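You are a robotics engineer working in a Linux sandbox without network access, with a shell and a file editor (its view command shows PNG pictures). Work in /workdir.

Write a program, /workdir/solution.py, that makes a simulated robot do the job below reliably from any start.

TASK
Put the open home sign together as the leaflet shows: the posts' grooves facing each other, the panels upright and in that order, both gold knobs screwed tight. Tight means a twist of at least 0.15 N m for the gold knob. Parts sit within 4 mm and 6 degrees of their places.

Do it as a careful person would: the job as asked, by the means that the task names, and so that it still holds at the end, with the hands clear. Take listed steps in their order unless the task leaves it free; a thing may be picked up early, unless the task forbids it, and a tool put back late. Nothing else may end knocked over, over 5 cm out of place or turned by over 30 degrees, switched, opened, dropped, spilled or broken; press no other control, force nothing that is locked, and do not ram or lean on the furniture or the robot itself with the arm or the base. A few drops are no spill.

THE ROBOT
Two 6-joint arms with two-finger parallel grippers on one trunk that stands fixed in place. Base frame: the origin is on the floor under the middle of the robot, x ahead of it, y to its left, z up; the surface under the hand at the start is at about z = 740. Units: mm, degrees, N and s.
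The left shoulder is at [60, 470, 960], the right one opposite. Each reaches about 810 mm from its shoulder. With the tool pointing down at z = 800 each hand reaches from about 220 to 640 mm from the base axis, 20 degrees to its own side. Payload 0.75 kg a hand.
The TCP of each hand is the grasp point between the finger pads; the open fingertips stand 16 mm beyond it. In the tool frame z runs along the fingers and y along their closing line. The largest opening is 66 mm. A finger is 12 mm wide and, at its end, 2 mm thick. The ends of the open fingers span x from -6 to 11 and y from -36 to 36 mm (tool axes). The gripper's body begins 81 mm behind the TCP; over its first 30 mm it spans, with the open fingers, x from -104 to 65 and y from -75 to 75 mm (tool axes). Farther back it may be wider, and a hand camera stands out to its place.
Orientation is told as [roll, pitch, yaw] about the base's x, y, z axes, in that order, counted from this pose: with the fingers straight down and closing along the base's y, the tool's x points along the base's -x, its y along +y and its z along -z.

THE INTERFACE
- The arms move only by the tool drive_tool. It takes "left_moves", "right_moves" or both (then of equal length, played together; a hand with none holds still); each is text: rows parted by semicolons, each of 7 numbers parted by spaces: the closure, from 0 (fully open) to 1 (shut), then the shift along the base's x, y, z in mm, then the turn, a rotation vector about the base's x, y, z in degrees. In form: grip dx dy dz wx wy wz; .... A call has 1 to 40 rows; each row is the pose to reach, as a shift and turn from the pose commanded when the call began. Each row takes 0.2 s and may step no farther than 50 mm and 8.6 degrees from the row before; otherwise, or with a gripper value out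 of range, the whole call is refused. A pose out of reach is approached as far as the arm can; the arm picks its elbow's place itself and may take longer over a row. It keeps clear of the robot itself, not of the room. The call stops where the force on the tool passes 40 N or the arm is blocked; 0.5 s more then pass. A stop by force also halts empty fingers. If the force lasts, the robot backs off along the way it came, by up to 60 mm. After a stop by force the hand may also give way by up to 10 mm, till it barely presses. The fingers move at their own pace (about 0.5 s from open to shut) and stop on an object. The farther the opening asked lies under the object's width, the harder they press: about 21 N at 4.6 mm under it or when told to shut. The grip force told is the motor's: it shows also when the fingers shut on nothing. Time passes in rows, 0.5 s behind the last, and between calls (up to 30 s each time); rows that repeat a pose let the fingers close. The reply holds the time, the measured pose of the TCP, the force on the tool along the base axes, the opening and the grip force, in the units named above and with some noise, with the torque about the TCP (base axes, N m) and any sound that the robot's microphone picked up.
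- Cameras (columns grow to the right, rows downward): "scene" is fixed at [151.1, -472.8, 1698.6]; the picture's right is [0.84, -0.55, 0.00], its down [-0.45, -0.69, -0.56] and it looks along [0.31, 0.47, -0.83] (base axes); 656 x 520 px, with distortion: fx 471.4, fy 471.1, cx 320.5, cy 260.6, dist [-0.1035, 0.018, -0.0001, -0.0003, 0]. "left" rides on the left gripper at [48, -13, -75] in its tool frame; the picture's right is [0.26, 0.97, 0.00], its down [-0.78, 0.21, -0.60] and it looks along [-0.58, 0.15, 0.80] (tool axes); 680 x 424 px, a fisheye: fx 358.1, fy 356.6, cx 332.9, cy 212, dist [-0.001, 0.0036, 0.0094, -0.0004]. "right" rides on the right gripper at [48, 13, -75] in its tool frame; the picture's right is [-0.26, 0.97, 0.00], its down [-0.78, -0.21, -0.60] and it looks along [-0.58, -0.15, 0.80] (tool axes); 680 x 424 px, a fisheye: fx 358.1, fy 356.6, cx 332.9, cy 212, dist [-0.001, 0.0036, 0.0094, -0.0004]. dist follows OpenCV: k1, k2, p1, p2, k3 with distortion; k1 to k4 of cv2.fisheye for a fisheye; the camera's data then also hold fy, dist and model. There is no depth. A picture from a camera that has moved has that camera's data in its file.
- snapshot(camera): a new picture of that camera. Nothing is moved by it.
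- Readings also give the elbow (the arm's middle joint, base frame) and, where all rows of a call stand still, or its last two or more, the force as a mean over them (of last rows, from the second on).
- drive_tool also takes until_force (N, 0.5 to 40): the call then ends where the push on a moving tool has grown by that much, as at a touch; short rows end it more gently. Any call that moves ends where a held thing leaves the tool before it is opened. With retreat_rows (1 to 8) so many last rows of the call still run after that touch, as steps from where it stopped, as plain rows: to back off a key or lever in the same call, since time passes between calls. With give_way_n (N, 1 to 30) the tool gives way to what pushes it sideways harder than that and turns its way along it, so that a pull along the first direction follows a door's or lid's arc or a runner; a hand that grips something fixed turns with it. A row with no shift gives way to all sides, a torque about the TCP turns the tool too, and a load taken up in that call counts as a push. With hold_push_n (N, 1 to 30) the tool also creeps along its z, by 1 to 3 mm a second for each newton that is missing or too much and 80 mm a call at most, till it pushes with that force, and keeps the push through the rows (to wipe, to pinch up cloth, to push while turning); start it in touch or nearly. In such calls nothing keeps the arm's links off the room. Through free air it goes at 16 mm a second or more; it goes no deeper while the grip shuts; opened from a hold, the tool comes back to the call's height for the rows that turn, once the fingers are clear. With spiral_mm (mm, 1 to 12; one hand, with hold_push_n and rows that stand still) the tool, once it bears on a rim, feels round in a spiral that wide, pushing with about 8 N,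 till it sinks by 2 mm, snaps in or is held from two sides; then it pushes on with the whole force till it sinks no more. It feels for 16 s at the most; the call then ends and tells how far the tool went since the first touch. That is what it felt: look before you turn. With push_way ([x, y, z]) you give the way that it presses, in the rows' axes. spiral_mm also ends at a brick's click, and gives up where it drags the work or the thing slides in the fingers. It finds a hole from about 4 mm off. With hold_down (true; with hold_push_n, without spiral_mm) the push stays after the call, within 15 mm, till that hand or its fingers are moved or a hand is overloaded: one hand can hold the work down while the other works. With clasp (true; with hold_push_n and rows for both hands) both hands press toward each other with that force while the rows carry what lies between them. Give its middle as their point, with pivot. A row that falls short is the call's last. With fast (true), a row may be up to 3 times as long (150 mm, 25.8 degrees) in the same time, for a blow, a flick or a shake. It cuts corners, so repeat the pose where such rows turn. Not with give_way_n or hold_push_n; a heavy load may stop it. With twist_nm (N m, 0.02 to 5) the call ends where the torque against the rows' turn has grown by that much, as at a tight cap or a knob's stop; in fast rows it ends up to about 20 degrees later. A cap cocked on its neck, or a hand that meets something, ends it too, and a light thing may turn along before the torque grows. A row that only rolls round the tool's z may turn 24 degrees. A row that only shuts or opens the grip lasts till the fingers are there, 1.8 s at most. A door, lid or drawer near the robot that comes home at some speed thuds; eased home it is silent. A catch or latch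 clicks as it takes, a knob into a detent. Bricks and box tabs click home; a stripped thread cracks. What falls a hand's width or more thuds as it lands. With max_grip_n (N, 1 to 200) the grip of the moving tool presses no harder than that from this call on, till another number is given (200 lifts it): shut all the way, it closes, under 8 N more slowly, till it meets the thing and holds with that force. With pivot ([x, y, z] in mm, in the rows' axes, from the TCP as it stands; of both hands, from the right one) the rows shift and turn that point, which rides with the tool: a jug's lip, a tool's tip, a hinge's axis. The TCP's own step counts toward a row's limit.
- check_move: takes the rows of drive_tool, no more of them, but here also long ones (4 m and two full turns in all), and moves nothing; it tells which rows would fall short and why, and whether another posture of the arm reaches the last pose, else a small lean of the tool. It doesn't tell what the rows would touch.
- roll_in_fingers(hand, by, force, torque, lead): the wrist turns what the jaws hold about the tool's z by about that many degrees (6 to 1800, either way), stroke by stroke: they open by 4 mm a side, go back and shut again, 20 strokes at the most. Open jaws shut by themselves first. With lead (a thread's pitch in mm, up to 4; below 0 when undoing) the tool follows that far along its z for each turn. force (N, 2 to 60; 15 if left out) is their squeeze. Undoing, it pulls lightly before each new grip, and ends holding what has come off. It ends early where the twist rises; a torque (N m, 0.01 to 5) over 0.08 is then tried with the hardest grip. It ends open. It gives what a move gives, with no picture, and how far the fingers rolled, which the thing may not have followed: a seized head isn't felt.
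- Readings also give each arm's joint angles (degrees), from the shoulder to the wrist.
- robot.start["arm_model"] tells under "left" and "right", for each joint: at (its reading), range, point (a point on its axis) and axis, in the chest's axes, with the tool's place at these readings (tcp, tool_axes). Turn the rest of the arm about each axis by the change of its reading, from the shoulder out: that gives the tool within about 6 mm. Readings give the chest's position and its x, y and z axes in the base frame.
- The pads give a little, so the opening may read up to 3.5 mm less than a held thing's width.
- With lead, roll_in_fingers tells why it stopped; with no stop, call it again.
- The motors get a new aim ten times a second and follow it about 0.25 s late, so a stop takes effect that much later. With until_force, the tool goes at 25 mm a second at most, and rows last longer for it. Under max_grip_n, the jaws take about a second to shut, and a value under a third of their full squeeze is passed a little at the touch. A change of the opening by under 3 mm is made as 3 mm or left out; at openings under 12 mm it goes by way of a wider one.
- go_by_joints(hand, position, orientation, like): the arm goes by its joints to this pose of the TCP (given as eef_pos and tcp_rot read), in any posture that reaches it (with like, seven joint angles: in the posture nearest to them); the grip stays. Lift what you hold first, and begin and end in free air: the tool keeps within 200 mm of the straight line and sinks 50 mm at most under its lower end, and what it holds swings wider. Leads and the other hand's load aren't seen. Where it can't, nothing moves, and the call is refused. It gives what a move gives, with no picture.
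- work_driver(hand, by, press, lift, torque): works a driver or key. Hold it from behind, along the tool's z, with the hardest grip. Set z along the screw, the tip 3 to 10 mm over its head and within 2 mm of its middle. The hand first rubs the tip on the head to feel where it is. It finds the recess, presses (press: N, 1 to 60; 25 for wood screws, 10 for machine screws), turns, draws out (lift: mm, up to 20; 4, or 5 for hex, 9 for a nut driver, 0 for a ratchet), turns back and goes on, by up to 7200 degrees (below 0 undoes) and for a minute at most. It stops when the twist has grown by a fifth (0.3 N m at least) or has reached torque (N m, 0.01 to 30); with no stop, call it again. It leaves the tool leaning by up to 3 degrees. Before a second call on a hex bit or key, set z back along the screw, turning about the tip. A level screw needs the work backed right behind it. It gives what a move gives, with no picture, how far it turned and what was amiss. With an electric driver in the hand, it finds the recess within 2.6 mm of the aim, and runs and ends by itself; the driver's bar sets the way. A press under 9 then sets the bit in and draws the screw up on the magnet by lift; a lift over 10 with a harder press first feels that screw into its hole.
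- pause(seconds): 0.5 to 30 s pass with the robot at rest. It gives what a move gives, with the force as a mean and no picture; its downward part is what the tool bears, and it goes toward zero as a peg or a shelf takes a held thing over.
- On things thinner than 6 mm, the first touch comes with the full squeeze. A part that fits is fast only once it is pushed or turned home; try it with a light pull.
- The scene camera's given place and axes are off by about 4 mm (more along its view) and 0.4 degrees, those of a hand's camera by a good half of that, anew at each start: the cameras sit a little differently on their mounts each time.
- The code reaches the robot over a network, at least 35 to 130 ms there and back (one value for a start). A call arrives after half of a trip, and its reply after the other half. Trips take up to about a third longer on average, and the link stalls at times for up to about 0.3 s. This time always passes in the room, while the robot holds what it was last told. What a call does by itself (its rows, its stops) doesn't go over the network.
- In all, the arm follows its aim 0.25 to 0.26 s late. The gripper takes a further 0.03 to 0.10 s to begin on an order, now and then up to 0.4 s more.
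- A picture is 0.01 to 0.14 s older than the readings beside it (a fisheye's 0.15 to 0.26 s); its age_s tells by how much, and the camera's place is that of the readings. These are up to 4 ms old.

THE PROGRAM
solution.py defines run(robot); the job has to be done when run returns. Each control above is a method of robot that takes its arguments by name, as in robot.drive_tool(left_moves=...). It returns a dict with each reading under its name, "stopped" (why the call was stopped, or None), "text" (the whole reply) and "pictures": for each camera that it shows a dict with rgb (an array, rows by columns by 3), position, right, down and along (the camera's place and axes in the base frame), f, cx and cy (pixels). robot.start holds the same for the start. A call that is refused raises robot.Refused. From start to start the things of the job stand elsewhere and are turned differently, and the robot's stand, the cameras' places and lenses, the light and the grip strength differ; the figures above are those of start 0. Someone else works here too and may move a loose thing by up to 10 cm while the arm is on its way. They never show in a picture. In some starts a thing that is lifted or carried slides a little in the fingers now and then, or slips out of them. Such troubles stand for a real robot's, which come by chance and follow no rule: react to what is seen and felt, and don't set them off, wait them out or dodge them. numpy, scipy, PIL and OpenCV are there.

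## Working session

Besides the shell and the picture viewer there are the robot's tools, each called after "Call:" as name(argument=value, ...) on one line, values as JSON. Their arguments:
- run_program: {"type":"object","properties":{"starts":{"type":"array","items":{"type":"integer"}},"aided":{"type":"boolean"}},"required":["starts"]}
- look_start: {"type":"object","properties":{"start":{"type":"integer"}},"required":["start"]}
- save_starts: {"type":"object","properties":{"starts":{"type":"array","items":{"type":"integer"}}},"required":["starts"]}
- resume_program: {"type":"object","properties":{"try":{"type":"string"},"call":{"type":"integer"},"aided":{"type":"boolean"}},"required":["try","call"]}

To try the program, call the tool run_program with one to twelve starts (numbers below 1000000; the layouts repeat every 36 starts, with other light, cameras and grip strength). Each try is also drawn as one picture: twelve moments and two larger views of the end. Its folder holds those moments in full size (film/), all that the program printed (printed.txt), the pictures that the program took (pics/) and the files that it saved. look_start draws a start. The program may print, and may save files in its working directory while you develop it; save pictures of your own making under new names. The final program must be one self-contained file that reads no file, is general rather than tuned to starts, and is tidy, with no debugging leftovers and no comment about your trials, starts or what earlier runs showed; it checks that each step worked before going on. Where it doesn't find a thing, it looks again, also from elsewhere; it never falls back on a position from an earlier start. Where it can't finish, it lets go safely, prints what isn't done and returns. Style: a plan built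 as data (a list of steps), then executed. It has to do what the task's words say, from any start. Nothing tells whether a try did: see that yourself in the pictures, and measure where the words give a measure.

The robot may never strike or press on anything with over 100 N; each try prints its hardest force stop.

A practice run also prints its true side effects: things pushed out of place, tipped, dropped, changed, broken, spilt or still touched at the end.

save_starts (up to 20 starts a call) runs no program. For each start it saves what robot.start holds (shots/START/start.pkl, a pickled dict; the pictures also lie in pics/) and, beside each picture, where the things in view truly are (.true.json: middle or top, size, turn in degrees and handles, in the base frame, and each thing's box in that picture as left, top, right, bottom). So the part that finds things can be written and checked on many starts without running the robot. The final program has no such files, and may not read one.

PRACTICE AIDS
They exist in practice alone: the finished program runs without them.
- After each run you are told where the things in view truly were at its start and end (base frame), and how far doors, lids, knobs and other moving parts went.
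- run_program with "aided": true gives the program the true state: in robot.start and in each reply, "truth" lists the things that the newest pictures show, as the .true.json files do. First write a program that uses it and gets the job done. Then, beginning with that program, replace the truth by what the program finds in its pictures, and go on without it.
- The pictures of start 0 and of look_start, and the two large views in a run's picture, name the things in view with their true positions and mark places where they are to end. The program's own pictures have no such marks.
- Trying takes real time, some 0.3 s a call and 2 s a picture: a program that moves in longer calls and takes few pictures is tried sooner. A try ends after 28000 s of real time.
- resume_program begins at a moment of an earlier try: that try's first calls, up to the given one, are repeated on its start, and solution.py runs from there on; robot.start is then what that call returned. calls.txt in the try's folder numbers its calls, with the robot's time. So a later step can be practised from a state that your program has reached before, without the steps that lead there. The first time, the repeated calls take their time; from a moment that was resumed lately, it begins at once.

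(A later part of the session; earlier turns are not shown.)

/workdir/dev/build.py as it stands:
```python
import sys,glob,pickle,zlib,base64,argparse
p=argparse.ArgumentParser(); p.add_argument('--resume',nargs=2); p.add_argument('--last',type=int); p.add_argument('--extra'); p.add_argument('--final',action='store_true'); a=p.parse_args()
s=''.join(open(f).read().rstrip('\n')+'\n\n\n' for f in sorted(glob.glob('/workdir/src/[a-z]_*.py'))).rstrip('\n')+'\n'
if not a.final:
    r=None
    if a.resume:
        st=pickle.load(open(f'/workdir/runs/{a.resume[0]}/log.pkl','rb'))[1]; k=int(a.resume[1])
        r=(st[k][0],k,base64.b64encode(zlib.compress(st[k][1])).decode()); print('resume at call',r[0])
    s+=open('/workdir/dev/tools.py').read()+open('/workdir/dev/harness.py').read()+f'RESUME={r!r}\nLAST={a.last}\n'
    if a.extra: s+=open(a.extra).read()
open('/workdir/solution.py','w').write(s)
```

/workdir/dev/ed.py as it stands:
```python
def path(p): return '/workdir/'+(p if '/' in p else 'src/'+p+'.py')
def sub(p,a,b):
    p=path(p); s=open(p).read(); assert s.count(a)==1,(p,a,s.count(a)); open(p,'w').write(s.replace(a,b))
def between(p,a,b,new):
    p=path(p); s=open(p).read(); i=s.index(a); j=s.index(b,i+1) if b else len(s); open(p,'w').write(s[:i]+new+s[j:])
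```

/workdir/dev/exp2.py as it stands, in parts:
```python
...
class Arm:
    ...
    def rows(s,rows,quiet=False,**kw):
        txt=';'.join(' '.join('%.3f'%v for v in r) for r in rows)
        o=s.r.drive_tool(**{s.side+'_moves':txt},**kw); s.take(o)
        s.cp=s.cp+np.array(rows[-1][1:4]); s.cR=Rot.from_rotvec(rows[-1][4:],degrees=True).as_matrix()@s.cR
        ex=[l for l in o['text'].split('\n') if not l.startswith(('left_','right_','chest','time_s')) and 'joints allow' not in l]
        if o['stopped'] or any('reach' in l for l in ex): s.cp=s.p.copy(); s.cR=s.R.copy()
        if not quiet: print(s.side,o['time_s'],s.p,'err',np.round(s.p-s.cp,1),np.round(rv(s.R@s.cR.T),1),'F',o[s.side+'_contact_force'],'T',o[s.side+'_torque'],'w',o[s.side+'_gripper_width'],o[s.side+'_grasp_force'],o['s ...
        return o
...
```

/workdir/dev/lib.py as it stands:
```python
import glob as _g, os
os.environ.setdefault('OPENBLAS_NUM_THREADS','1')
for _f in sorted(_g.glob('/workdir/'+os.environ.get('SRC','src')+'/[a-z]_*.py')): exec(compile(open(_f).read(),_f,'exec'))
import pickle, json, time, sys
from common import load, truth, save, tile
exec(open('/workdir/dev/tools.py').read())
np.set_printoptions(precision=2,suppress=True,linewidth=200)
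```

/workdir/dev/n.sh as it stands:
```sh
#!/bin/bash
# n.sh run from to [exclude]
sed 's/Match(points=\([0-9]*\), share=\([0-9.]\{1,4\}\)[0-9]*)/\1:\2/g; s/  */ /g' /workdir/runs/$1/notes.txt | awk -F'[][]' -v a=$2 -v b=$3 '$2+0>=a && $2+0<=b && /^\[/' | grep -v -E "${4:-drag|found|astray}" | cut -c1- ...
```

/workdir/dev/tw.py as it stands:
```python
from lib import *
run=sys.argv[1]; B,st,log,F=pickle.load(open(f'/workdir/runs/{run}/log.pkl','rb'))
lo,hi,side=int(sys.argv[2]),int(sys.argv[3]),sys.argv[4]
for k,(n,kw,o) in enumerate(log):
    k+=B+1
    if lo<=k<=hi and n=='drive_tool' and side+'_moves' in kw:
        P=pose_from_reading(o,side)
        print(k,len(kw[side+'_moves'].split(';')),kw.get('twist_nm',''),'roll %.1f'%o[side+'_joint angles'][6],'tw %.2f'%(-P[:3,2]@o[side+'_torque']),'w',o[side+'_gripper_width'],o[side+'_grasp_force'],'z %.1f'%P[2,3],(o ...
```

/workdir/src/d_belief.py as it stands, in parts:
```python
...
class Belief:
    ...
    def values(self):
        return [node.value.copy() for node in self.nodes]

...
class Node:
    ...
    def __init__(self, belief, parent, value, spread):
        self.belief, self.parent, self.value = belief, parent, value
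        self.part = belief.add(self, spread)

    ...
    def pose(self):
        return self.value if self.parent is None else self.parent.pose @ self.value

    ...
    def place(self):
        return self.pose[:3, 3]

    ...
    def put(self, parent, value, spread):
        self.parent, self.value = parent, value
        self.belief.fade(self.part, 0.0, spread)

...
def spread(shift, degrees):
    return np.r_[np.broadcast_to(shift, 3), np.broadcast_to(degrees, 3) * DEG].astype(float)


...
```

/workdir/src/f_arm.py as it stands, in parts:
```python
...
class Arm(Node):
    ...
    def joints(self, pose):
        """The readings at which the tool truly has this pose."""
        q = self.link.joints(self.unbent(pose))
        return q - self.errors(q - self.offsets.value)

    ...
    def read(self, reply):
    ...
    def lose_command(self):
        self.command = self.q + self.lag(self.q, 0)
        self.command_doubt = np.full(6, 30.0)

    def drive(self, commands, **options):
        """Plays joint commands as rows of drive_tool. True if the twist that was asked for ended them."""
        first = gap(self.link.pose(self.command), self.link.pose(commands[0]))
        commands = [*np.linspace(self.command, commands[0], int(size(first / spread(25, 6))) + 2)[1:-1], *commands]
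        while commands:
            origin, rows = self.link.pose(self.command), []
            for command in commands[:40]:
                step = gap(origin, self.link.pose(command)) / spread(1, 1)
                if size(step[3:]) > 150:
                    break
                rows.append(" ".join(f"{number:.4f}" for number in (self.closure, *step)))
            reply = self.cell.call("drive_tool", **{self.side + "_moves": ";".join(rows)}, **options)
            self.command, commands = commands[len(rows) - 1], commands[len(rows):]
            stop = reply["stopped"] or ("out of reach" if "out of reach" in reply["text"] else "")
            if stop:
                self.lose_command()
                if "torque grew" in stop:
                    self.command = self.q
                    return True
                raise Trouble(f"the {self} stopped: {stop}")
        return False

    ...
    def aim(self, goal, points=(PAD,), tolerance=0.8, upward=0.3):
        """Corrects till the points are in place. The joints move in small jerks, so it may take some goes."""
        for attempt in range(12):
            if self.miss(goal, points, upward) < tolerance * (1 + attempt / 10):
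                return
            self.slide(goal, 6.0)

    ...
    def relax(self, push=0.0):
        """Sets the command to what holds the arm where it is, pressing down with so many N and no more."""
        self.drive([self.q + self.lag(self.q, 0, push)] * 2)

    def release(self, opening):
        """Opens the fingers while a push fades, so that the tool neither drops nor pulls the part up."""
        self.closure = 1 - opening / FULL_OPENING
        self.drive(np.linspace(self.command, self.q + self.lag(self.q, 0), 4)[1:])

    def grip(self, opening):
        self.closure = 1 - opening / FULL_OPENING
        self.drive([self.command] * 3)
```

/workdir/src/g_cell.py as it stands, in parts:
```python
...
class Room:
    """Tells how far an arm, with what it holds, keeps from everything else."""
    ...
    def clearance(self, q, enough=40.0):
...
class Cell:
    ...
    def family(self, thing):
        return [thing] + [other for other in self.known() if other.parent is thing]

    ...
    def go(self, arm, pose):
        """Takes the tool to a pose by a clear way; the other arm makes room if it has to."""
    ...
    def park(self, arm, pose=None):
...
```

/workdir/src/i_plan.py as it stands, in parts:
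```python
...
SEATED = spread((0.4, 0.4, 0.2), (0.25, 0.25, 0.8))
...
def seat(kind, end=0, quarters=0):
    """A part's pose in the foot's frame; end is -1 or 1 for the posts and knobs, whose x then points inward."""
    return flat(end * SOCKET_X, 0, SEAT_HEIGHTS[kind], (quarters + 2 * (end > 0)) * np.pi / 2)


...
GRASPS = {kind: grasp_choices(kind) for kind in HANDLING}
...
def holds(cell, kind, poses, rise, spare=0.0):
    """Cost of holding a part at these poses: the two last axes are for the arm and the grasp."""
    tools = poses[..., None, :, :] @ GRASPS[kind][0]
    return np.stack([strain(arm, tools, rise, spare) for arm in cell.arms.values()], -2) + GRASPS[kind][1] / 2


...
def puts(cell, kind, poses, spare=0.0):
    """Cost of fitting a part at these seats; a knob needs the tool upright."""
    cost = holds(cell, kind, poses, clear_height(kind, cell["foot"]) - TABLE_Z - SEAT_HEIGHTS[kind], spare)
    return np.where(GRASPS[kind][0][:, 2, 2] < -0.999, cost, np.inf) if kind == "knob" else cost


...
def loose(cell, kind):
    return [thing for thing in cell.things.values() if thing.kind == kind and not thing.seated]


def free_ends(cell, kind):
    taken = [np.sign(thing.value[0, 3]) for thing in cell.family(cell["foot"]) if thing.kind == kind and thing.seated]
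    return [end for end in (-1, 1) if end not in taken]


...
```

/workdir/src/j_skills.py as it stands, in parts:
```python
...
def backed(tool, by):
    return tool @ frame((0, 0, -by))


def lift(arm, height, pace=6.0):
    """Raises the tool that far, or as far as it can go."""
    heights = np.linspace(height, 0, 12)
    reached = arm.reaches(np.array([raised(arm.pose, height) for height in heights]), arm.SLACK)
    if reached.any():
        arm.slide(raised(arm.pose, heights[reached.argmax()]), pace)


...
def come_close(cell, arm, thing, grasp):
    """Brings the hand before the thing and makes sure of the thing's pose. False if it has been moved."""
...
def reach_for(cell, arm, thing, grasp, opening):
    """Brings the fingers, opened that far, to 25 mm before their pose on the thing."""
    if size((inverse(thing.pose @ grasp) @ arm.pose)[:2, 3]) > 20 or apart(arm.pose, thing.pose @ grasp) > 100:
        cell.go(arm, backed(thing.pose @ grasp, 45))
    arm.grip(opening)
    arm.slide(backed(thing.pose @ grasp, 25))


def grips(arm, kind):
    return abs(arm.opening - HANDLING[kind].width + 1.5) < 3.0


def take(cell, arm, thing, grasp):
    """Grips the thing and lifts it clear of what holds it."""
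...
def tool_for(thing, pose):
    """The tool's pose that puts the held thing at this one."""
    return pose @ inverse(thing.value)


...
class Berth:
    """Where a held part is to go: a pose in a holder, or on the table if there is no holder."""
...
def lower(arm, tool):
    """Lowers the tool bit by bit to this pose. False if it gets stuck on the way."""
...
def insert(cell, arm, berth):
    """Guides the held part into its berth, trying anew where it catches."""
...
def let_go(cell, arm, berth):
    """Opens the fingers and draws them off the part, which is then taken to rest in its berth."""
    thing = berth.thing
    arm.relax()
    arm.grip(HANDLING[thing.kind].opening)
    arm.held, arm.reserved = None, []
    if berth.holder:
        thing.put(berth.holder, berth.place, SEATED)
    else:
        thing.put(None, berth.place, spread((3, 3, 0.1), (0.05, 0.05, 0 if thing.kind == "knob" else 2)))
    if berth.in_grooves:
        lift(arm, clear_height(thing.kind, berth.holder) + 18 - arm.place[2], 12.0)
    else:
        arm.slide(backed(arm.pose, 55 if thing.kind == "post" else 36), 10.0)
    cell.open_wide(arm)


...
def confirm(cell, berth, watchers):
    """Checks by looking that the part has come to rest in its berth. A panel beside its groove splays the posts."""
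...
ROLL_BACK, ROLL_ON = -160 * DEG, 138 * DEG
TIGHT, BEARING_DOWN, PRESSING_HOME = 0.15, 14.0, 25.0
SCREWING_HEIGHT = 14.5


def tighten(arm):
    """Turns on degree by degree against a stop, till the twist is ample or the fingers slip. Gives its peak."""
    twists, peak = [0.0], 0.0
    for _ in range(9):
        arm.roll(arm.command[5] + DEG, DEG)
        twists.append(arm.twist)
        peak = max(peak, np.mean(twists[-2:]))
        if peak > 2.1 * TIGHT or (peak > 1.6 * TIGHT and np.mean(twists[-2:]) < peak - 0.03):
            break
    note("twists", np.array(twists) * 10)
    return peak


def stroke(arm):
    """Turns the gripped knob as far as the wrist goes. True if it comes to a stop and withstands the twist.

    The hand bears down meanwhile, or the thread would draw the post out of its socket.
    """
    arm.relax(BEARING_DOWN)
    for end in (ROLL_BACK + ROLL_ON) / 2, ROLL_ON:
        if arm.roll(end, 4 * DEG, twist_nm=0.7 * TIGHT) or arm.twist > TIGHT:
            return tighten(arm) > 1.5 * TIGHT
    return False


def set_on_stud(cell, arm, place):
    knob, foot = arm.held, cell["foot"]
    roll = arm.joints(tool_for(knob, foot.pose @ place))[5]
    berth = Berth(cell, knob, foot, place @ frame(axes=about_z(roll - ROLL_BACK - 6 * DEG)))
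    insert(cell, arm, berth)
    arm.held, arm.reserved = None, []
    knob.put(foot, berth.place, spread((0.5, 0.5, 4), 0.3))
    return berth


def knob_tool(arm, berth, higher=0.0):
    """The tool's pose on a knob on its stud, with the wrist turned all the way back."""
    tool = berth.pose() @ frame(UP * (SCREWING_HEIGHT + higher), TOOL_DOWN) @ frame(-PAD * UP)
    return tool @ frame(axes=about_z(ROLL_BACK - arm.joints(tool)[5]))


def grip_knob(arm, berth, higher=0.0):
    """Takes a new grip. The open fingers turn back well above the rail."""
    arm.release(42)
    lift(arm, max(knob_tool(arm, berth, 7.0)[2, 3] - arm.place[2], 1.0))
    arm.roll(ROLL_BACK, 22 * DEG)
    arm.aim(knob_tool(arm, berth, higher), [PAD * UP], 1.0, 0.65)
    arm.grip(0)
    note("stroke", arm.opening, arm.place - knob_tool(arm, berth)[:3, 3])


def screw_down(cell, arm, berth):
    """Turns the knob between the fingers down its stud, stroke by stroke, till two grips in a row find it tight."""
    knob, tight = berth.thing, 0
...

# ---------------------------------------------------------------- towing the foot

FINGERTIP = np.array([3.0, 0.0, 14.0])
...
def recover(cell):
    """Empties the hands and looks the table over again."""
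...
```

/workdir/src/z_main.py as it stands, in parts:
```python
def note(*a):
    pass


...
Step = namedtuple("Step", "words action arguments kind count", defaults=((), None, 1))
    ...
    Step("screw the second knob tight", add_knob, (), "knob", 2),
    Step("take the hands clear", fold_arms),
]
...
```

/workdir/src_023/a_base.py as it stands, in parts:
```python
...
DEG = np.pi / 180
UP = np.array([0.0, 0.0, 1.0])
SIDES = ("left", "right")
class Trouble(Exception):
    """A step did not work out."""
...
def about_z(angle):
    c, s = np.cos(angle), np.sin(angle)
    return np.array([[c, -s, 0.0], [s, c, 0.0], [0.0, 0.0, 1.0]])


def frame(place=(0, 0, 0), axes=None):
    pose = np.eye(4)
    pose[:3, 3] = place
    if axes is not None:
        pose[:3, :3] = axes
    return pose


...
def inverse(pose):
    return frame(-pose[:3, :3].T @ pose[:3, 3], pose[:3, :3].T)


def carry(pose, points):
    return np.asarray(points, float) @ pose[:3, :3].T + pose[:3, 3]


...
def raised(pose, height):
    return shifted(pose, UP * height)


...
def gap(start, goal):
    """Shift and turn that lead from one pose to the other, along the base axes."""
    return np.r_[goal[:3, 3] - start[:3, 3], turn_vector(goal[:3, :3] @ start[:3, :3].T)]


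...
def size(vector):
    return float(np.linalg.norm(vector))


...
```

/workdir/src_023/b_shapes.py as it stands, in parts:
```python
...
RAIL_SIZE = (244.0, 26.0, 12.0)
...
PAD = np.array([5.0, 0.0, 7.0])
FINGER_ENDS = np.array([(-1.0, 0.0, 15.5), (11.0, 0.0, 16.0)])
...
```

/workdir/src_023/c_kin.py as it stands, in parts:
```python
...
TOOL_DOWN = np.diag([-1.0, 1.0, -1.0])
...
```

```bash
cd /workdir/dev; python tw.py 024_start21 735 770 left; cat tr.py | head -20; python tr.py 024_start21 660 830 post knob rail foot | tail -30; ls ../runs/024_start21/o8* ../runs/024_start21/film
```

```text
735 7  roll -137.7 tw 0.02 w 42.2 0.1 z 942.0 
736 10  roll 10.8 tw -0.02 w 42.2 0.0 z 942.0 
737 7  roll 159.7 tw -0.03 w 42.2 0.0 z 943.2 
738 7  roll 160.0 tw -0.02 w 42.2 0.0 z 936.1 
739 3  roll 160.0 tw -0.06 w 23.9 22.9 z 936.1 
740 2  roll 160.0 tw 0.02 w 23.9 23.0 z 936.0 
741 38 0.105 roll 11.5 tw 0.04 w 23.9 22.7 z 935.6 
742 38 0.105 roll -137.6 tw 0.02 w 22.6 23.0 z 934.5 
743 3  roll -137.8 tw -0.05 w 41.9 0.0 z 934.4 
744 7  roll -137.7 tw 0.03 w 41.9 0.1 z 942.0 
745 10  roll 11.2 tw 0.08 w 41.9 0.0 z 943.2 
746 7  roll 159.5 tw 0.01 w 41.9 0.0 z 943.5 
747 7  roll 159.7 tw -0.02 w 41.9 0.1 z 936.3 
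748 6  roll 160.1 tw -0.04 w 41.9 0.1 z 935.3 
749 3  roll 160.1 tw -0.03 w 23.9 23.4 z 935.5 
750 2  roll 160.1 tw 0.02 w 23.9 22.6 z 935.3 
751 38 0.105 roll 47.6 tw -0.19 w 22.3 22.9 z 934.2 stopped in row 31 (left hand): the torque grew by the amount
752 2  roll 47.7 tw 0.01 w 22.3 23.0 z 934.2 
753 2  roll 47.6 tw 0.12 w 22.3 22.5 z 934.2 
754 2  roll 46.9 tw 0.18 w 22.3 23.1 z 934.2 
755 2  roll 45.9 tw 0.17 w 22.3 22.9 z 934.2 
756 2  roll 44.9 tw 0.20 w 22.3 22.8 z 934.2 
757 2  roll 43.9 tw 0.21 w 22.3 22.9 z 934.3 
758 2  roll 42.9 tw 0.18 w 22.3 23.3 z 934.3 
759 2  roll 42.1 tw 0.20 w 22.3 23.1 z 934.2 
760 2  roll 41.2 tw 0.18 w 22.3 22.7 z 934.2 
761 3  roll 42.0 tw -0.06 w 42.2 0.1 z 934.9 
762 7  roll 42.8 tw -0.00 w 42.2 0.1 z 949.2 
763 9  roll 161.1 tw -0.04 w 42.2 0.1 z 949.7 
764 8  roll 161.2 tw -0.00 w 42.2 0.1 z 936.1 
765 3  roll 161.4 tw 0.03 w 23.6 23.0 z 936.2 
766 2  roll 161.6 tw 0.01 w 23.6 23.6 z 936.1 
767 37 0.105 roll 155.8 tw -0.03 w 23.2 22.8 z 936.1 stopped in row 3 (left hand): the torque grew by the amount 
768 1  roll 155.7 tw 0.14 w 23.2 23.3 z 936.2 
769 1  roll 155.2 tw 0.25 w 23.2 23.4 z 936.2 
770 1  roll 154.2 tw 0.21 w 23.2 23.8 z 936.2 
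from lib import *
import sys
run=sys.argv[1]; B,st,log,F=pickle.load(open(f'/workdir/runs/{run}/log.pkl','rb'))
lo,hi=int(sys.argv[2]),int(sys.argv[3]); pat=sys.argv[4].split(',')
for k,(n,kw,o) in enumerate(log):
    k+=B+1
    if lo<=k<=hi and o.get('truth') and n=='snapshot':
        print(k,n,kw.get('camera'),[(t['name'].split()[-1][:4] if 'panel' not in t['name'] else t['name'][:4],t['centre'],t['yaw'],t.get('foot_top_z')) for t in o['truth'] if any(p in t['name'] for p in pat)])
663 snapshot right [('post', [307.0, -71.0, 833.0], 85.0, [746.0, 921.0]), ('post', [319.0, 129.0, 833.0], -94.0, [746.0, 921.0]), ('bloc', [505.0, 178.0, 754.0], -62.0, [740.0, 768.0])]
666 snapshot right [('post', [307.0, -71.0, 833.0], 85.0, [746.0, 921.0]), ('post', [319.0, 129.0, 833.0], -94.0, [746.0, 921.0]), ('bloc', [505.0, 178.0, 754.0], -62.0, [740.0, 768.0])]
669 snapshot right [('post', [307.0, -71.0, 833.0], 85.0, [746.0, 921.0]), ('post', [319.0, 129.0, 833.0], -94.0, [746.0, 921.0]), ('bloc', [505.0, 178.0, 754.0], -62.0, [740.0, 768.0])]
672 snapshot right [('post', [307.0, -71.0, 833.0], 85.0, [746.0, 921.0]), ('post', [319.0, 129.0, 833.0], -94.0, [746.0, 921.0]), ('bloc', [505.0, 178.0, 754.0], -62.0, [740.0, 768.0])]
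675 snapshot right [('post', [307.0, -71.0, 833.0], 85.0, [746.0, 921.0]), ('post', [319.0, 129.0, 833.0], -94.0, [746.0, 921.0]), ('bloc', [505.0, 178.0, 754.0], -62.0, [740.0, 768.0])]
682 snapshot right [('post', [307.0, -71.0, 833.0], 84.0, [746.0, 921.0]), ('post', [320.0, 128.0, 833.0], -94.0, [746.0, 921.0]), ('bloc', [505.0, 178.0, 754.0], -62.0, [740.0, 768.0])]
807 snapshot scene [('post', [306.0, -65.0, 847.0], 85.0, [759.0, 935.0]), ('post', [318.0, 134.0, 834.0], -96.0, [746.0, 922.0])]
812 snapshot left [('post', [306.0, -65.0, 847.0], 85.0, [759.0, 935.0]), ('post', [318.0, 134.0, 834.0], -96.0, [746.0, 922.0]), ('bloc', [505.0, 178.0, 754.0], -62.0, [740.0, 768.0])]
815 snapshot left [('post', [306.0, -65.0, 847.0], 85.0, [759.0, 935.0]), ('post', [318.0, 134.0, 834.0], -96.0, [746.0, 922.0]), ('bloc', [505.0, 178.0, 754.0], -62.0, [740.0, 768.0])]
818 snapshot left [('post', [306.0, -65.0, 847.0], 85.0, [759.0, 935.0]), ('post', [318.0, 134.0, 834.0], -96.0, [746.0, 922.0]), ('bloc', [505.0, 178.0, 754.0], -62.0, [740.0, 768.0])]
821 snapshot left [('post', [306.0, -65.0, 847.0], 85.0, [759.0, 935.0]), ('post', [318.0, 134.0, 834.0], -96.0, [746.0, 922.0]), ('bloc', [505.0, 178.0, 754.0], -62.0, [740.0, 768.0])]
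../runs/024_start21/o807_scene.jpg
../runs/024_start21/o812_left.jpg
../runs/024_start21/o815_left.jpg
../runs/024_start21/o818_left.jpg
../runs/024_start21/o821_left.jpg
../runs/024_start21/o836_scene.jpg
../runs/024_start21/o841_left.jpg
../runs/024_start21/o844_left.jpg
../runs/024_start21/o847_left.jpg
../runs/024_start21/o850_left.jpg
../runs/024_start21/o866_scene.jpg
../runs/024_start21/o871_left.jpg
../runs/024_start21/o874_left.jpg
../runs/024_start21/o877_left.jpg
../runs/024_start21/o880_left.jpg
../runs/024_start21/o895_scene.jpg

../runs/024_start21/film:
00_0s.png
01_55s.png
02_115s.png
03_196s.png
04_321s.png
05_492s.png
06_794s.png
07_989s.png
08_1230s.png
09_1518s.png
10_1873s.png
11_2119s.png
```

View /workdir/runs/024_start21/o812_left.jpg

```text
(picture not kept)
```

```bash
cd /workdir/dev; cat sh.py; python sh.py 024_start21 780 803 left; python tr.py 024_start21 800 812 knob,rail,foot,panel
```

```text
from lib import *
def show(run,lo,hi,side):
    B,st,log,F=pickle.load(open(f'/workdir/runs/{run}/log.pkl','rb'))
    for k,(n,kw,o) in enumerate(log):
        k+=B+1
        if lo<=k<=hi and n=='drive_tool' and side+'_moves' in kw:
            P=pose_from_reading(o,side); rows=kw[side+'_moves'].split(';'); last=np.array(rows[-1].split(),float)
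            print(k,len(rows),'T' if 'twist_nm' in kw else ' ','cmd %.0f %.1f %.1f %.1f'%tuple(last[:4]),'roll %.0f'%o[side+'_joint angles'][6],'tw %.2f'%(-P[:3,2]@o[side+'_torque']),'w',o[side+'_gripper_width'],'xyz %.1f %.1f %.1f'%tuple(P[:3,3]),'F %.0f %.0f %.0f'%tuple(o[side+'_contact_force']),'j',*np.round(o[side+'_joint angles'])[[1,3,5]],(o['stopped'] or '')[:60], 'REACH' if 'reach' in o['text'] else '')
show(sys.argv[1],int(sys.argv[2]),int(sys.argv[3]),sys.argv[4])
780 6   cmd 0 -0.1 -0.5 0.3 roll 160 tw -0.01 w 42.2 xyz 319.1 134.5 935.6 F 6 -7 0 j 17.0 92.0 73.0  
781 3   cmd 1 0.0 0.0 0.0 roll 160 tw -0.00 w 22.6 xyz 318.8 134.7 935.7 F -1 1 -0 j 17.0 92.0 73.0  
782 2   cmd 1 -1.8 2.1 -8.6 roll 160 tw 0.02 w 22.6 xyz 318.8 134.7 935.7 F -0 0 2 j 17.0 92.0 73.0  
783 38 T cmd 1 0.0 0.0 0.0 roll 159 tw -0.09 w 22.3 xyz 317.9 133.6 935.5 F 1 -2 0 j 17.0 92.0 73.0 stopped in row 3 (left hand): the torque grew by the amount  
784 1   cmd 1 0.0 0.0 0.0 roll 159 tw -0.03 w 22.3 xyz 318.0 133.5 935.5 F 3 -4 2 j 17.0 92.0 73.0  
785 1   cmd 1 0.0 0.0 0.0 roll 158 tw 0.11 w 22.3 xyz 318.0 133.4 935.5 F 2 -4 2 j 17.0 92.0 73.0  
786 1   cmd 1 0.0 0.0 0.0 roll 156 tw -0.08 w 20.5 xyz 316.7 131.4 935.5 F 0 -3 -0 j 17.0 92.0 73.0  
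787 1   cmd 1 0.0 0.0 0.0 roll 156 tw -0.03 w 20.1 xyz 316.4 131.1 935.6 F -3 2 0 j 17.0 92.0 73.0  
788 1   cmd 1 0.0 0.0 0.0 roll 154 tw -0.04 w 19.8 xyz 316.2 130.9 935.6 F -3 1 -1 j 17.0 92.0 73.0  
789 1   cmd 1 0.0 0.0 0.0 roll 153 tw -0.08 w 19.8 xyz 316.3 130.8 935.6 F -2 1 0 j 17.0 91.0 73.0  
790 1   cmd 1 0.0 0.0 0.0 roll 152 tw -0.01 w 19.5 xyz 316.1 130.7 935.7 F -3 2 0 j 17.0 91.0 73.0  
791 1   cmd 1 0.0 0.0 0.0 roll 152 tw 0.01 w 19.2 xyz 315.9 130.8 935.7 F -6 3 0 j 17.0 91.0 73.0  
792 1   cmd 1 0.0 0.0 0.0 roll 151 tw 0.01 w 19.2 xyz 315.9 130.8 935.8 F -4 2 -0 j 17.0 91.0 73.0  
793 3   cmd 0 -0.6 -4.6 9.3 roll 151 tw 0.00 w 42.2 xyz 318.4 133.2 936.3 F 2 -2 -6 j 17.0 91.0 73.0  
794 6   cmd 0 2.4 2.5 6.4 roll 151 tw -0.01 w 42.2 xyz 319.2 131.8 949.5 F 2 -4 1 j 16.0 90.0 74.0  
795 2   cmd 0 0.0 0.0 0.0 roll 160 tw -0.02 w 42.2 xyz 319.4 132.0 949.5 F -2 2 -3 j 16.0 90.0 74.0  
796 8   cmd 0 -0.0 2.5 -14.2 roll 160 tw -0.00 w 42.2 xyz 320.5 135.5 935.8 F -1 -0 -2 j 17.0 92.0 73.0  
797 6   cmd 0 -1.3 -0.9 -0.3 roll 160 tw 0.04 w 42.2 xyz 318.4 134.2 934.7 F -2 2 -2 j 17.0 92.0 73.0  
798 3   cmd 1 0.0 0.0 0.0 roll 160 tw 0.02 w 22.3 xyz 318.5 134.2 934.7 F -2 1 -0 j 17.0 92.0 73.0  
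799 2   cmd 1 -1.8 1.7 -8.7 roll 160 tw 0.00 w 22.3 xyz 318.6 134.2 934.5 F -4 5 3 j 17.0 92.0 73.0  
800 38 T cmd 1 0.0 0.0 0.0 roll 128 tw -0.06 w 0.0 xyz 313.9 127.9 933.8 F 1 -3 2 j 17.0 92.0 72.0 stopped in row 9 (left hand): the held thing left the tool;  
801 2   cmd 1 0.0 0.0 0.0 roll 128 tw -0.08 w 0.0 xyz 313.7 127.7 933.8 F 1 -2 1 j 17.0 92.0 72.0  
802 12   cmd 1 -1.5 1.0 54.9 roll 128 tw -0.04 w 0.0 xyz 312.2 128.9 985.8 F -3 4 -4 j 15.0 85.0 82.0  
807 snapshot scene [('foot', [313.0, 29.0, 752.0], -94.0, [740.0, 764.0]), ('whit', [313.0, 31.0, 787.0], 87.0, [765.0, 809.0]), ('blue', [312.0, 35.0, 837.0], 87.0, [797.0, 877.0]), ('red ', [311.0, 39.0, 889.0], 87.0, [864.0, 913.0]), ('rail', [311.0, 39.0, 914.0], 86.0, [900.0, 928.0]), ('knob', [317.0, 141.0, 928.0], -173.0, [912.0, 943.0]), ('knob', [305.0, -59.0, 941.0], 175.0, [925.0, 956.0])]
812 snapshot left [('foot', [313.0, 29.0, 752.0], -94.0, [740.0, 764.0]), ('whit', [313.0, 31.0, 787.0], 87.0, [765.0, 809.0]), ('blue', [312.0, 35.0, 837.0], 87.0, [797.0, 877.0]), ('red ', [311.0, 39.0, 889.0], 87.0, [864.0, 913.0]), ('rail', [311.0, 39.0, 914.0], 86.0, [900.0, 928.0]), ('knob', [317.0, 141.0, 928.0], -173.0, [912.0, 943.0]), ('knob', [305.0, -59.0, 941.0], 175.0, [925.0, 956.0])]
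```

```bash
cd /workdir/runs; grep -h twists 024_*/notes.txt | sed 's/  */ /g'; echo; grep -h twists 023_*/notes.txt | sed 's/  */ /g' | head -40; grep -n "SCREWING\|KNOB_GRIP" ../src_023/*
```

```text
[527] twists [0. 0.3 1. 2. 2.2 2.2 2.2 2. 1.9 2.9]
[542] twists [ 0. -0.3 -0. 0.6 1.5 2.6 3.3 4. ]
[668] twists [ 0. -0.3 1.4 1.4 1.2 2.1 1.8 1.7 1.7 1.9]
[689] twists [0. 0. 1.1 2. 1.7 2.3 2.2 2.3 2.8 3.1]
[711] twists [ 0. -0.6 0.7 2.2 2.3 2. 2.2 2.9 3. 3. ]
[626] twists [0. 0.6 1.2 1.8 1.8 2. 2.3 2.1 2.6 2.6]
[642] twists [0. 0.4 0.3 1.1 2.1 2.5 3.2 2.9 3.2 2.8]
[764] twists [ 0. -0.1 1.8 2.1 1.9 2.3 2.1 2.2 2.4 2.4]
[781] twists [ 0. -0.8 0.7 1.9 2.8 2.7 2.5 3. 2.7 3.3]
[601] twists [0. 0.2 1.2 1.2 2.1 1.9 1.7 1.7 2.1 1.9]
[618] twists [0. 0.2 1.1 2.1 2.4 2.8 2.6 3. 3.1 3. ]
[634] twists [0. 0.2 0.4 1.4 1.9 3.1 3.1 2.6 2.6]
[760] twists [0. 0.1 1.2 1.8 1.7 2. 2.1 1.8 2. 1.8]
[774] twists [0. 1.4 2.5 2.1 2.7 2.6 2.1 0.8]
[792] twists [ 0. -0.3 1.1 -0.8 -0.3 -0.4 -0.8 -0.1 0.1 0.1]
[524] twists [0. 0.1 0.6 1.9 1.2 2.4 1.4 2.3 1.5 2.5]
[540] twists [ 0. 0.1 -0.1 0.1 1.3 1.9 2.6 2.6 2.6 2.6]
[557] twists [ 0. -0.3 0.1 1. 1. -0.4 0.4 -0.2 -0.3 -0. ]
[573] twists [ 0. -0. 0.1 0.5 1.9 2.1 1. -0.6 -0.3 0.6]
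[589] twists [ 0. -1.5 -0.1 0.1 0.9 1.2 1.2 1.1 -0.5 -0.4]
[606] twists [ 0. -0.5 0.5 1.3 1.8 2.3 3. 2.5 2.9 2.7]
[623] twists [ 0. -1.5 -0.3 -0.2 0.7 2.5 1.6 2.2 -0.5 0.1]
[640] twists [ 0. -0.5 -0.1 -0. 0.8 1.5 1.3 2.3 1.5 1.4]
[654] twists [ 0. -0.2 -0.2 0. 1.4 2.7 2.4 1.8]
[670] twists [ 0. -0.6 -0. -0. 0.6 1.8 1.9 2.6 1.9 2.5]
[790] twists [ 0. -0.3 1.7 2.2 2.8 1.9 2.9 3. 2.9 3.3]
[802] twists [ 0. -1.2 -0. 2.1 3.5 3.3]

[510] twists [0. 0.5 1.9 1.6 2.1 2.1 2.2 2.5 2.7 2.5]
[602] twists [0. 1.8 2.2 1.9 2.1 2. 1.8 1.9 2. 2.6]
[648] twists [ 0. -0. 1.4 1.4 1. 1.6 1.3 1.6 1.8 1.9]
[667] twists [0. 0.2 1.3 1.3 2. 1.9 2.4 2.3 2.4 2.1]
[726] twists [ 0. -0. 0.9 2. 1.8 2.3 2.1 2.3 2.7 3. ]
[747] twists [ 0. -0.7 -0.4 0.4 0.6 0.2 -1.2 -0.2 1.1 1. ]
[799] twists [0. 0.9 0.9 2.1 2.3 2.2 3.2 2.7 2.9 3. ]
[822] twists [ 0. -0.8 0.1 1.4 1.4 1. 0.8 0.3 0.6 -0.9]
[910] twists [0. 0.2 1.3 1.6 2.5 2.4 2.5 2.6 2.4 2.8]
[930] twists [ 0. -0.2 1.1 2.1 2.3 2.6 2.6 2.7 2.9 2.9]
[493] twists [0. 1.2 1.5 1.5 1.3 1.2 1. 1.2 1.6 1.3]
[541] twists [0. 0.6 1.5 1.1 1.9 1.7 1.8 1.8 1.8 1.8]
[562] twists [0. 0.1 0.3 1.8 2.4 1.9 2.6 2.6 3. 3. ]
[646] twists [0. 0.5 1.3 1.4 1.1 1.1 1.5 1. 0.7 0.8]
[681] twists [0. 0.8 0.5 0.8 0.3 0.6 1. 0.8 0.5 0.7]
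[713] twists [0. 2. 2.6 2.1 2.2 2.5 2.8 3.1 2.3 2.4]
[651] twists [0. 0.6 1.8 1.7 2. 1.9 2.4 2.4 2.8 2.3]
[782] twists [0. 0.5 0.9 1.1 1.1 1.1 1.3 1.2 1.2 1.1]
[822] twists [0. 0.6 2. 2.2 2.5 2.1 2.1 2.7 2.9 2.8]
[839] twists [0. 2.8 3. 3.2 3.3]
[481] twists [0. 0.7 0.8 2. 2. 2.1 1.9 2.7 2.3 2.3]
[570] twists [0. 0.1 0.5 0.3 0.2 0.5 0.3 0.6 0.8 0.6]
[611] twists [0. 0.5 1.3 1.6 1.4 1.5 1.6 1.2 1.5 1.6]
[631] twists [ 0. -0.3 1.4 1.5 1.7 1.8 1.9 2.7 2.1 2. ]
[503] twists [0. 0.9 1.7 2. 2.4 1.8 2.1 2.4 2.6 2.3]
[637] twists [0. 1. 2. 2.2 1.9 2.1 2.5 2.1 2.1 2.4]
[694] twists [0. 0.5 1.3 1.8 2. 2.1 2. 2. 2.7 1.7]
[713] twists [ 0. -1.1 0.5 1.5 1.9 2.8 3.1 2.9 3.1 3.8]
[606] twists [0. 0.7 0.8 1.6 2. 2.4 2. 2.2 2.3 2.4]
[627] twists [0. 0.1 1.4 1.8 2.4 2.6 2.5 2.5 2.7 2.9]
[775] twists [ 0. 0. 0.3 0.2 -0.1 0.5 0.6 0.4 0.6 0.6]
[797] twists [0. 0.7 2.1 1.9 2.3 2.2 2.3 2.5 2.9 2.7]
[820] twists [0. 0.6 1.8 1.5 1.9 1.7 1.4 1.2 1.3 1.1]
[839] twists [0. 0.3 1.5 1.9 2.3 1.7 1.5 1.6 1.1 0.9]
[861] twists [ 0. 0. 1. 1.3 1.3 0.9 0.7 0.7 -0.6 -0.5]
[882] twists [0. 0.2 1.4 2.2 2.3 2.2 2.1 2.8 2.6 2.5]
[904] twists [ 0. 0.2 1.4 1.6 1.3 1.4 -0.8 -0.5 -0.6 -0.1]
[926] twists [ 0. -0.3 1.5 2. 2.1 2. 1.8 2.4 1.9 2.4]
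[946] twists [0. 0.3 1.8 1.4 1.4 0.7 1. 0.9 1. 0.5]
[968] twists [ 0. -0.3 0.8 -0.1 -0.9 -0.3 -0.8 -0.4 -0.2 0.1]
../src_023/i_plan.py:14:KNOB_GRIP_HEIGHT = 10.5
../src_023/i_plan.py:53:        height, yaws, tilts, pad = KNOB_GRIP_HEIGHT, range(0, 360, 20), (0, 15, 30, 40, 46, 52), PAD * UP
../src_023/j_skills.py:410:def knob_tool(arm, berth, height=KNOB_GRIP_HEIGHT + 1.5):
../src_023/j_skills.py:442:        grip_knob(arm, berth, KNOB_GRIP_HEIGHT + 1.5 + 1.5 * doubted)
```

```bash
cd /workdir/dev; cat > e11.py <<'EOF'
from ed import *
between('j_skills','def tighten(arm):','# ---------------------------------------------------------------- towing the foot','''def stroke(arm):
    """Turns the gripped knob as far as the wrist goes. True if it comes to a stop before.

    The hand bears down meanwhile, or the thread would draw the post out of its socket.
    """
    arm.relax(BEARING_DOWN)
    return any(arm.roll(end, 4 * DEG, twist_nm=0.7 * TIGHT) or arm.twist > TIGHT
               for end in ((ROLL_BACK + ROLL_ON) / 2, ROLL_ON))


def tighten(arm):
    """Turns on in small steps, till the twist is ample or the knob slips. True if it withstood enough."""
    twists, peak = [0.0], 0.0
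    arm.relax(BEARING_DOWN)
    while len(twists) < 17 and peak < 2.2 * TIGHT and arm.opening > KNOB_FLATS - 2.0:
        arm.roll(arm.command[5] + 1.5 * DEG, 2 * DEG)
        twists.append(arm.twist)
        peak = max(peak, np.mean(twists[-2:]))
    note("twists", np.array(twists) * 10, arm.opening)
    return peak > 1.7 * TIGHT


def set_on_stud(cell, arm, place):
    knob, foot = arm.held, cell["foot"]
    roll = arm.joints(tool_for(knob, foot.pose @ place))[5]
    berth = Berth(cell, knob, foot, place @ frame(axes=about_z(roll - ROLL_BACK - 6 * DEG)))
    insert(cell, arm, berth)
    arm.held, arm.reserved = None, []
    knob.put(foot, berth.place, spread((0.5, 0.5, 4), 0.3))
    return berth


def knob_tool(arm, berth, roll=ROLL_BACK, pad=PAD * UP):
    """The tool's pose, at that roll of the wrist, with that point between the fingers on a knob on its stud."""
    tool = berth.pose() @ frame(UP * SCREWING_HEIGHT, TOOL_DOWN)
    return tool @ frame(axes=about_z(roll - arm.joints(backed(tool, pad[2]))[5])) @ frame(-pad)


def grip_knob(arm, berth, roll=ROLL_BACK, pad=PAD * UP):
    """Takes a new grip. The open fingers turn back well above the rail."""
    arm.release(42)
    lift(arm, max(knob_tool(arm, berth)[2, 3] + 7 - arm.place[2], 1.0))
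    arm.roll(roll, 22 * DEG)
    arm.aim(knob_tool(arm, berth, roll, pad), [pad], 1.0, 0.65)
    arm.grip(0)
    note("stroke", arm.opening, arm.place - knob_tool(arm, berth, roll, pad)[:3, 3])
    if not grips(arm, "knob"):
        raise Trouble(f"the fingers didn't close on the {berth.thing}")


def screw_down(cell, arm, berth):
    """Runs the knob between the fingers down its stud, stroke by stroke, and tightens it.

    On the wrist's axis it lies at the edge of the pads, so the tightening takes a grip with their middle.
    """
    if min(Room(arm, cell.family(berth.holder)).clearance(np.r_[arm.q[:5], roll]) for roll in np.arange(-3, 3.1, 0.5)) < 15:
        cell.park(arm.other)
    for _ in range(16):
        if stroke(arm):
            grip_knob(arm, berth, max(arm.q[5] - 3 * DEG, ROLL_BACK), PAD - (0.5, 0, 0.5))
            if tighten(arm):
                arm.relax(PRESSING_HOME)
                arm.relax(BEARING_DOWN / 2)
                arm.release(42)
                let_go(cell, arm, berth)
                confirm(cell, berth, [arm.other, arm])
                return
        grip_knob(arm, berth)
    raise Trouble(f"the {berth.thing} doesn't get tight")


def press_rail(cell):
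    """Presses the rail down with shut fingertips, which reseats a post that has ridden up."""
    rail = cell["foot"].pose @ seat("rail")
    cost = holds(cell, "rail", raised(rail, RAIL_SIZE[2]), 30.0) + GRASPS["rail"][1]
    side, k = np.unravel_index(cost.argmin(), cost.shape)
    arm, tool = cell.arms[SIDES[side]], rail @ GRASPS["rail"][0][k]
    tool = raised(tool, rail[2, 3] + RAIL_SIZE[2] - carry(tool, FINGER_ENDS)[:, 2].min())
    cell.park(arm.other)
    cell.go(arm, raised(tool, 30))
    arm.grip(0)
    arm.aim(raised(tool, 20), [FINGERTIP], 2.0)
    lower(arm, tool)
    for _ in range(3):
        arm.relax(PRESSING_HOME)
        note("pressed", arm.place - tool[:3, 3])
    arm.relax()
    lift(arm, 40)
    for thing in cell.family(cell["foot"])[1:]:
        thing.put(thing.parent, seat(thing.kind, *place_of(thing)), SEATED)


def knob_berth(cell, knob):
    return Berth(cell, knob, cell["foot"], seat("knob", np.sign(knob.value[0, 3])))


def screw_on_further(cell, knob):
    """Goes back to a knob that was left on its stud before it was known to be tight."""
    press_rail(cell)
    berth = knob_berth(cell, knob)
    arm = cell.arms[SIDES[puts(cell, "knob", berth.pose()).min(1).argmin()]]
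    grasp = inverse(knob.pose) @ knob_tool(arm, berth)
    come_close(cell, arm, knob, grasp)
    reach_for(cell, arm, knob, grasp, 42)
    grip_knob(arm, berth)
    screw_down(cell, arm, berth)
    knob.seated = True


def check_sign(cell):
    """With both knobs in their places, the posts and the rail are down and hold the panels."""
    for knob in cell["first knob"], cell["second knob"]:
        try:
            confirm(cell, knob_berth(cell, knob), list(cell.arms.values()))
        except Trouble:
            press_rail(cell)
            raise


''')
sub('j_skills','''    for thing in cell.family(cell["foot"])[1:]:
        thing.put(thing.parent, seat(thing.kind, *place_of(thing)), SEATED)
''','''    for thing in cell.family(cell["foot"])[1:]:
        thing.put(thing.parent, thing.berth, SEATED)
''')
sub('j_skills','SCREWING_HEIGHT = 14.5','SCREWING_HEIGHT, KNOB_FLATS = 14.0, 23.0')
sub('j_skills','''    if berth.holder:
        thing.put(berth.holder, berth.place, SEATED)
    else:''','''    if berth.holder:
        thing.put(berth.holder, berth.place, SEATED)
    else:''')
sub('z_main','''    Step("take the hands clear"''','''    Step("check that all sits in its place", check_sign),
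    Step("take the hands clear"''')
sub('f_arm','''        first = gap(self.link.pose(self.command), self.link.pose(commands[0]))
        commands = [*np.linspace(self.command, commands[0], int(size(first / spread(25, 6))) + 2)[1:-1], *commands]
''','''        commands = [row for start, end in zip([self.command, *commands], commands) for row in self.rows(start, end)]
''')
sub('f_arm','''    def drive(self, commands''','''    def rows(self, start, end):
        """The way from one command to the next, in steps that a row can take."""
        step = gap(self.link.pose(start), self.link.pose(end))
        turn_limit = 23 if np.array_equal(start[:5], end[:5]) else 8
        return np.linspace(start, end, int(max(size(step[:3]) / 44, size(step[3:]) / (turn_limit * DEG))) + 2)[1:]

    def drive(self, commands''')
EOF
python e11.py; grep -n "\.put(" ../src/*.py
```

```text
../src/h_find.py:125:        cell[name].put(holder, pose, spread((1.5 if holder.kind == "stand" else 0.4, 0.4, 0.3), 0.5))
../src/h_find.py:147:            thing.put(None, pose, spread((6, 6, 0.1), (0.05, 0.05, 0 if thing.kind == "knob" else 3)))
../src/j_skills.py:76:        post.put(post.parent, post.value @ frame(axes=about_z(min(post.faces))), spread((0.4, 0.4, 0.3), 0.5))
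../src/j_skills.py:342:        thing.put(berth.holder, berth.place, SEATED)
../src/j_skills.py:344:        thing.put(None, berth.place, spread((3, 3, 0.1), (0.05, 0.05, 0 if thing.kind == "knob" else 2)))
../src/j_skills.py:373:            part.put(berth.holder, place, SEATED)
../src/j_skills.py:429:    knob.put(foot, berth.place, spread((0.5, 0.5, 4), 0.3))
../src/j_skills.py:490:        thing.put(thing.parent, thing.berth, SEATED)
../src/j_skills.py:566:    foot.put(None, poses_of(tow.states[done]), spread((6, 6, 0.1), (0.05, 0.05, 1 + 0.5 * done)))
../src/j_skills.py:698:            arm.held.put(None, arm.held.pose, spread(0, 0))
```

```bash
cd /workdir/dev; cat > e12.py <<'EOF'
from ed import *
sub('j_skills','thing.put(thing.parent, thing.berth, SEATED)','thing.put(thing.parent, thing.last_put, SEATED)')
sub('d_belief','''        self.parent, self.value = parent, value
        self.belief.fade''','''        self.parent, self.value, self.last_put = parent, value, value
        self.belief.fade''')
sub('d_belief','''        self.belief, self.parent, self.value = belief, parent, value
''','''        self.belief, self.parent, self.value, self.last_put = belief, parent, value, value
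''')
EOF
python e12.py
cat > x_wedge.py <<'EOF'
_thaw=thaw
def thaw(data,robot):
    cell=_thaw(data,robot); foot=cell['foot']
    k=[k for k in loose(cell,'knob')][0]; k.put(foot,seat('knob',free_ends(cell,'knob')[0]),spread((.5,.5,4),.3))
    for t in cell.family(foot)[1:]: t.last_put=t.value
    for a in cell.arms.values():
        a.read(robot.start); a.lose_command(); a.closure=1-a.opening/66
    cell.arms['left'].closure=1
    global REC; REC=cell.robot
    recover(cell)
    return cell
RESUME=(800,)+RESUME[1:]
EOF
cd ..; python dev/build.py --resume 024_start21 12 --extra dev/x_wedge.py
```

```text
resume at call 644
```

Call:
resume_program(try="024_start21", call=800, aided=true)

```text
start 21: the program ran to its end; ended at 2002 s after 70 calls; force stops 0; side effects: none; picture: runs/025_start21/film.png
truly, at the start (base frame, mm): black sign foot middle [404.0, -59.0, 752.0], turned -127.0 degrees; white grooved post middle [470.0, 160.0, 833.0], turned -62.0 degrees; white grooved post middle [541.0, 197.0, 833.0], turned -62.0 degrees; white times panel middle [436.0, -452.0, 764.0], turned -64.0 degrees; blue sale panel middle [544.0, -399.0, 782.0], turned -64.0 degrees; red open home panel middle [490.0, -425.0, 766.0], turned -64.0 degrees; white top rail middle [487.0, 334.0, 746.0], turned 12.0 degrees; gold knob middle [573.0, -103.0, 754.0], turned -132.0 degrees; gold knob middle [385.0, -250.0, 754.0], turned 66.0 degrees; post block middle [505.0, 178.0, 754.0], turned -62.0 degrees; panel stand middle [490.0, -425.0, 749.0], turned -64.0 degrees
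truly, at the end (base frame, mm): black sign foot middle [313.0, 29.0, 752.0], turned -94.0 degrees; white grooved post middle [307.0, -71.0, 834.0], turned 85.0 degrees; white grooved post middle [319.0, 129.0, 834.0], turned -96.0 degrees; white times panel middle [313.0, 30.0, 780.0], turned 87.0 degrees; blue sale panel middle [313.0, 30.0, 830.0], turned 87.0 degrees; red open home panel middle [313.0, 30.0, 882.0], turned 87.0 degrees; white top rail middle [313.0, 29.0, 907.0], turned 86.0 degrees; gold knob middle [320.0, 129.0, 927.0], turned -178.0 degrees; gold knob middle [308.0, -71.0, 927.0], turned 174.0 degrees
ALL DONE | caught 0 moved 0 calls 70 tows 0 trouble 0 bug 0
```

```bash
cd /workdir; bash dev/n.sh 025_start21 0 2000; python dev/build.py --resume 024_start22 11
```

```text
[807] STEP 12 screw the second knob tight
[818] pressed [ 0.9 0.3 -0.1]
[819] pressed [ 1. 0.3 -0.1]
[820] pressed [ 1. 0.3 -0.2]
[836] stroke 23.20 [-0. 0.4 -1. ]
[846] stroke 22.90 [-0.3 0.8 0.4]
[851] twists [0. 2.3 3.1 3.2 3.9] 23.20
[861] placed first knob True 1.00 [-0. 0.1 -1. -0.4 0. -0.2] []
[861] cpu 2 t 1970
[861] STEP 13 check that all sits in its place
[864] placed first knob True 0.92 [ 0. 0.5 0.9 -0.3 0. -0.1] []
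[867] placed second knob True 1.20 [ 0. 1. 1.2 -1. -0. 45.7] []
[867] cpu 3 t 1987
[867] STEP 14 take the hands clear
[870] cpu 0 t 2002
resume at call 413
```

Call:
resume_program(try="024_start22", call=413, aided=true)

```text
start 22: the program ran to its end; ended at 1681 s after 299 calls; force stops 0; side effects: none; picture: runs/026_start22/film.png
truly, at the start (base frame, mm): black sign foot middle [465.0, -62.0, 752.0], turned 64.0 degrees; white grooved post middle [426.0, 194.0, 833.0], turned -97.0 degrees; white grooved post middle [506.0, 185.0, 833.0], turned -97.0 degrees; white times panel middle [422.0, -357.0, 764.0], turned -107.0 degrees; blue sale panel middle [536.0, -392.0, 782.0], turned -107.0 degrees; red open home panel middle [479.0, -374.0, 766.0], turned -107.0 degrees; white top rail middle [347.0, 329.0, 746.0], turned 153.0 degrees; gold knob middle [264.0, 135.0, 754.0], turned -104.0 degrees; gold knob middle [333.0, -351.0, 754.0], turned -26.0 degrees; post block middle [466.0, 190.0, 754.0], turned -97.0 degrees; panel stand middle [479.0, -374.0, 749.0], turned -107.0 degrees
truly, at the end (base frame, mm): black sign foot middle [332.0, 0.0, 752.0], turned 64.0 degrees; white grooved post middle [288.0, -90.0, 833.0], turned 62.0 degrees; white grooved post middle [376.0, 90.0, 833.0], turned -118.0 degrees; white times panel middle [332.0, 0.0, 780.0], turned -116.0 degrees; blue sale panel middle [332.0, 0.0, 830.0], turned -116.0 degrees; red open home panel middle [332.0, 0.0, 882.0], turned -116.0 degrees; white top rail middle [332.0, 0.0, 907.0], turned -116.0 degrees; gold knob middle [376.0, 90.0, 927.0], turned -62.0 degrees; gold knob middle [288.0, -90.0, 927.0], turned 172.0 degrees
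ALL DONE | caught 0 moved 0 calls 299 tows 0 trouble 0 bug 0
```

```bash
cd /workdir; bash dev/n.sh 026_start22 0 2000 "view|aimed|err|astray"; python dev/build.py
```

```text
[413] STEP 11 screw the first knob tight
[413] move first knob 0.00 right arm True tilt 0.00 [ 0. 0. 17.5] [293.2 -88.7 912.9]
[423] gripped first knob 22.30 0.32
[453] jolted block 32:0.53 29:1.0 [ 3.4 -0.4 -0. 0. -0. -0.2]
[453] sunk [[0.7 0.9 1.4]]
[464] stroke 23.60 [-0.1 0. -0.7]
[474] stroke 22.30 [-0.1 0.1 -0.1]
[483] stroke 23.60 [-0.6 -0.6 0.4]
[494] stroke 22.60 [ 1.5 0.8 -0.8]
[503] stroke 23.60 [ 0.1 -0.4 0.9]
[513] stroke 23.90 [-0.6 -0.8 -0.9]
[522] stroke 22.30 [-0.2 -0.2 -0.7]
[529] stroke 22.30 [0.2 0.3 0.7]
[546] twists [0. 0.6 0.9 1.3 1.8 1.6 1.5 1.2 2.2 2.1 2.2 2.5 2.1 2. 3.1 3.1 3.8] 22.00
[556] placed first knob True 0.32 [ 0.3 -0. -0. -0.2 -0.1 0.1] []
[556] cpu 12 t 1300
[556] STEP 12 screw the second knob tight
[556] move second knob 0.71 left arm True tilt 0.00 [ 0. 0. 17.5] [379.7 92.4 912.8]
[571] gripped second knob 23.60 1.17
[599] sunk [[-0.5 -0.4 1.3]]
[609] stroke 23.90 [-0.5 0.1 0.2]
[619] stroke 22.30 [-0.4 -0.2 1.2]
[630] stroke 23.60 [ 0.5 -0.3 0.3]
[640] stroke 23.20 [-0.6 -0.2 -1. ]
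[650] stroke 23.60 [-0.1 -0.3 0.9]
[659] stroke 23.90 [ 0.2 -0.7 1.5]
[669] stroke 22.30 [-0.1 -0.2 0.6]
[679] stroke 22.30 [-0.8 0.6 0.1]
[693] twists [0. 0.6 1.5 1.8 2. 1.9 2.6 2.4 2.8 2.8 3.2 3.1 3.5 3.5] 22.30
[703] placed second knob True 0.68 [-0.4 0.2 0.7 0.4 -0.6 -0.1] []
[703] cpu 10 t 1652
[703] STEP 13 check that all sits in its place
[706] placed first knob True 1.01 [ -0.4 0.4 1. -0.1 -0.4 147.3] []
[709] placed second knob True 0.56 [ 0.6 0.3 0.5 0.3 0.7 175.9] []
[709] cpu 2 t 1666
[709] STEP 14 take the hands clear
[712] cpu 0 t 1681
```

```bash
cd /workdir/dev; cat > e13.py <<'EOF'
from ed import *
sub('j_skills','''    while len(twists) < 17 and peak < 2.2 * TIGHT and arm.opening > KNOB_FLATS - 2.0:
        arm.roll(arm.command[5] + 1.5 * DEG, 2 * DEG)
''','''    end = min(arm.q[5] + 30 * DEG, ROLL_ON + 25 * DEG)
    while arm.command[5] < end and peak < 2.2 * TIGHT and arm.opening > KNOB_FLATS - 2.0:
        arm.drive([arm.command + np.r_[np.zeros(5), 2 * DEG]])
''')
EOF
python e13.py; cd ..; python dev/build.py; rm -rf src_027; cp -r src src_027
```

```text
(no output)
```

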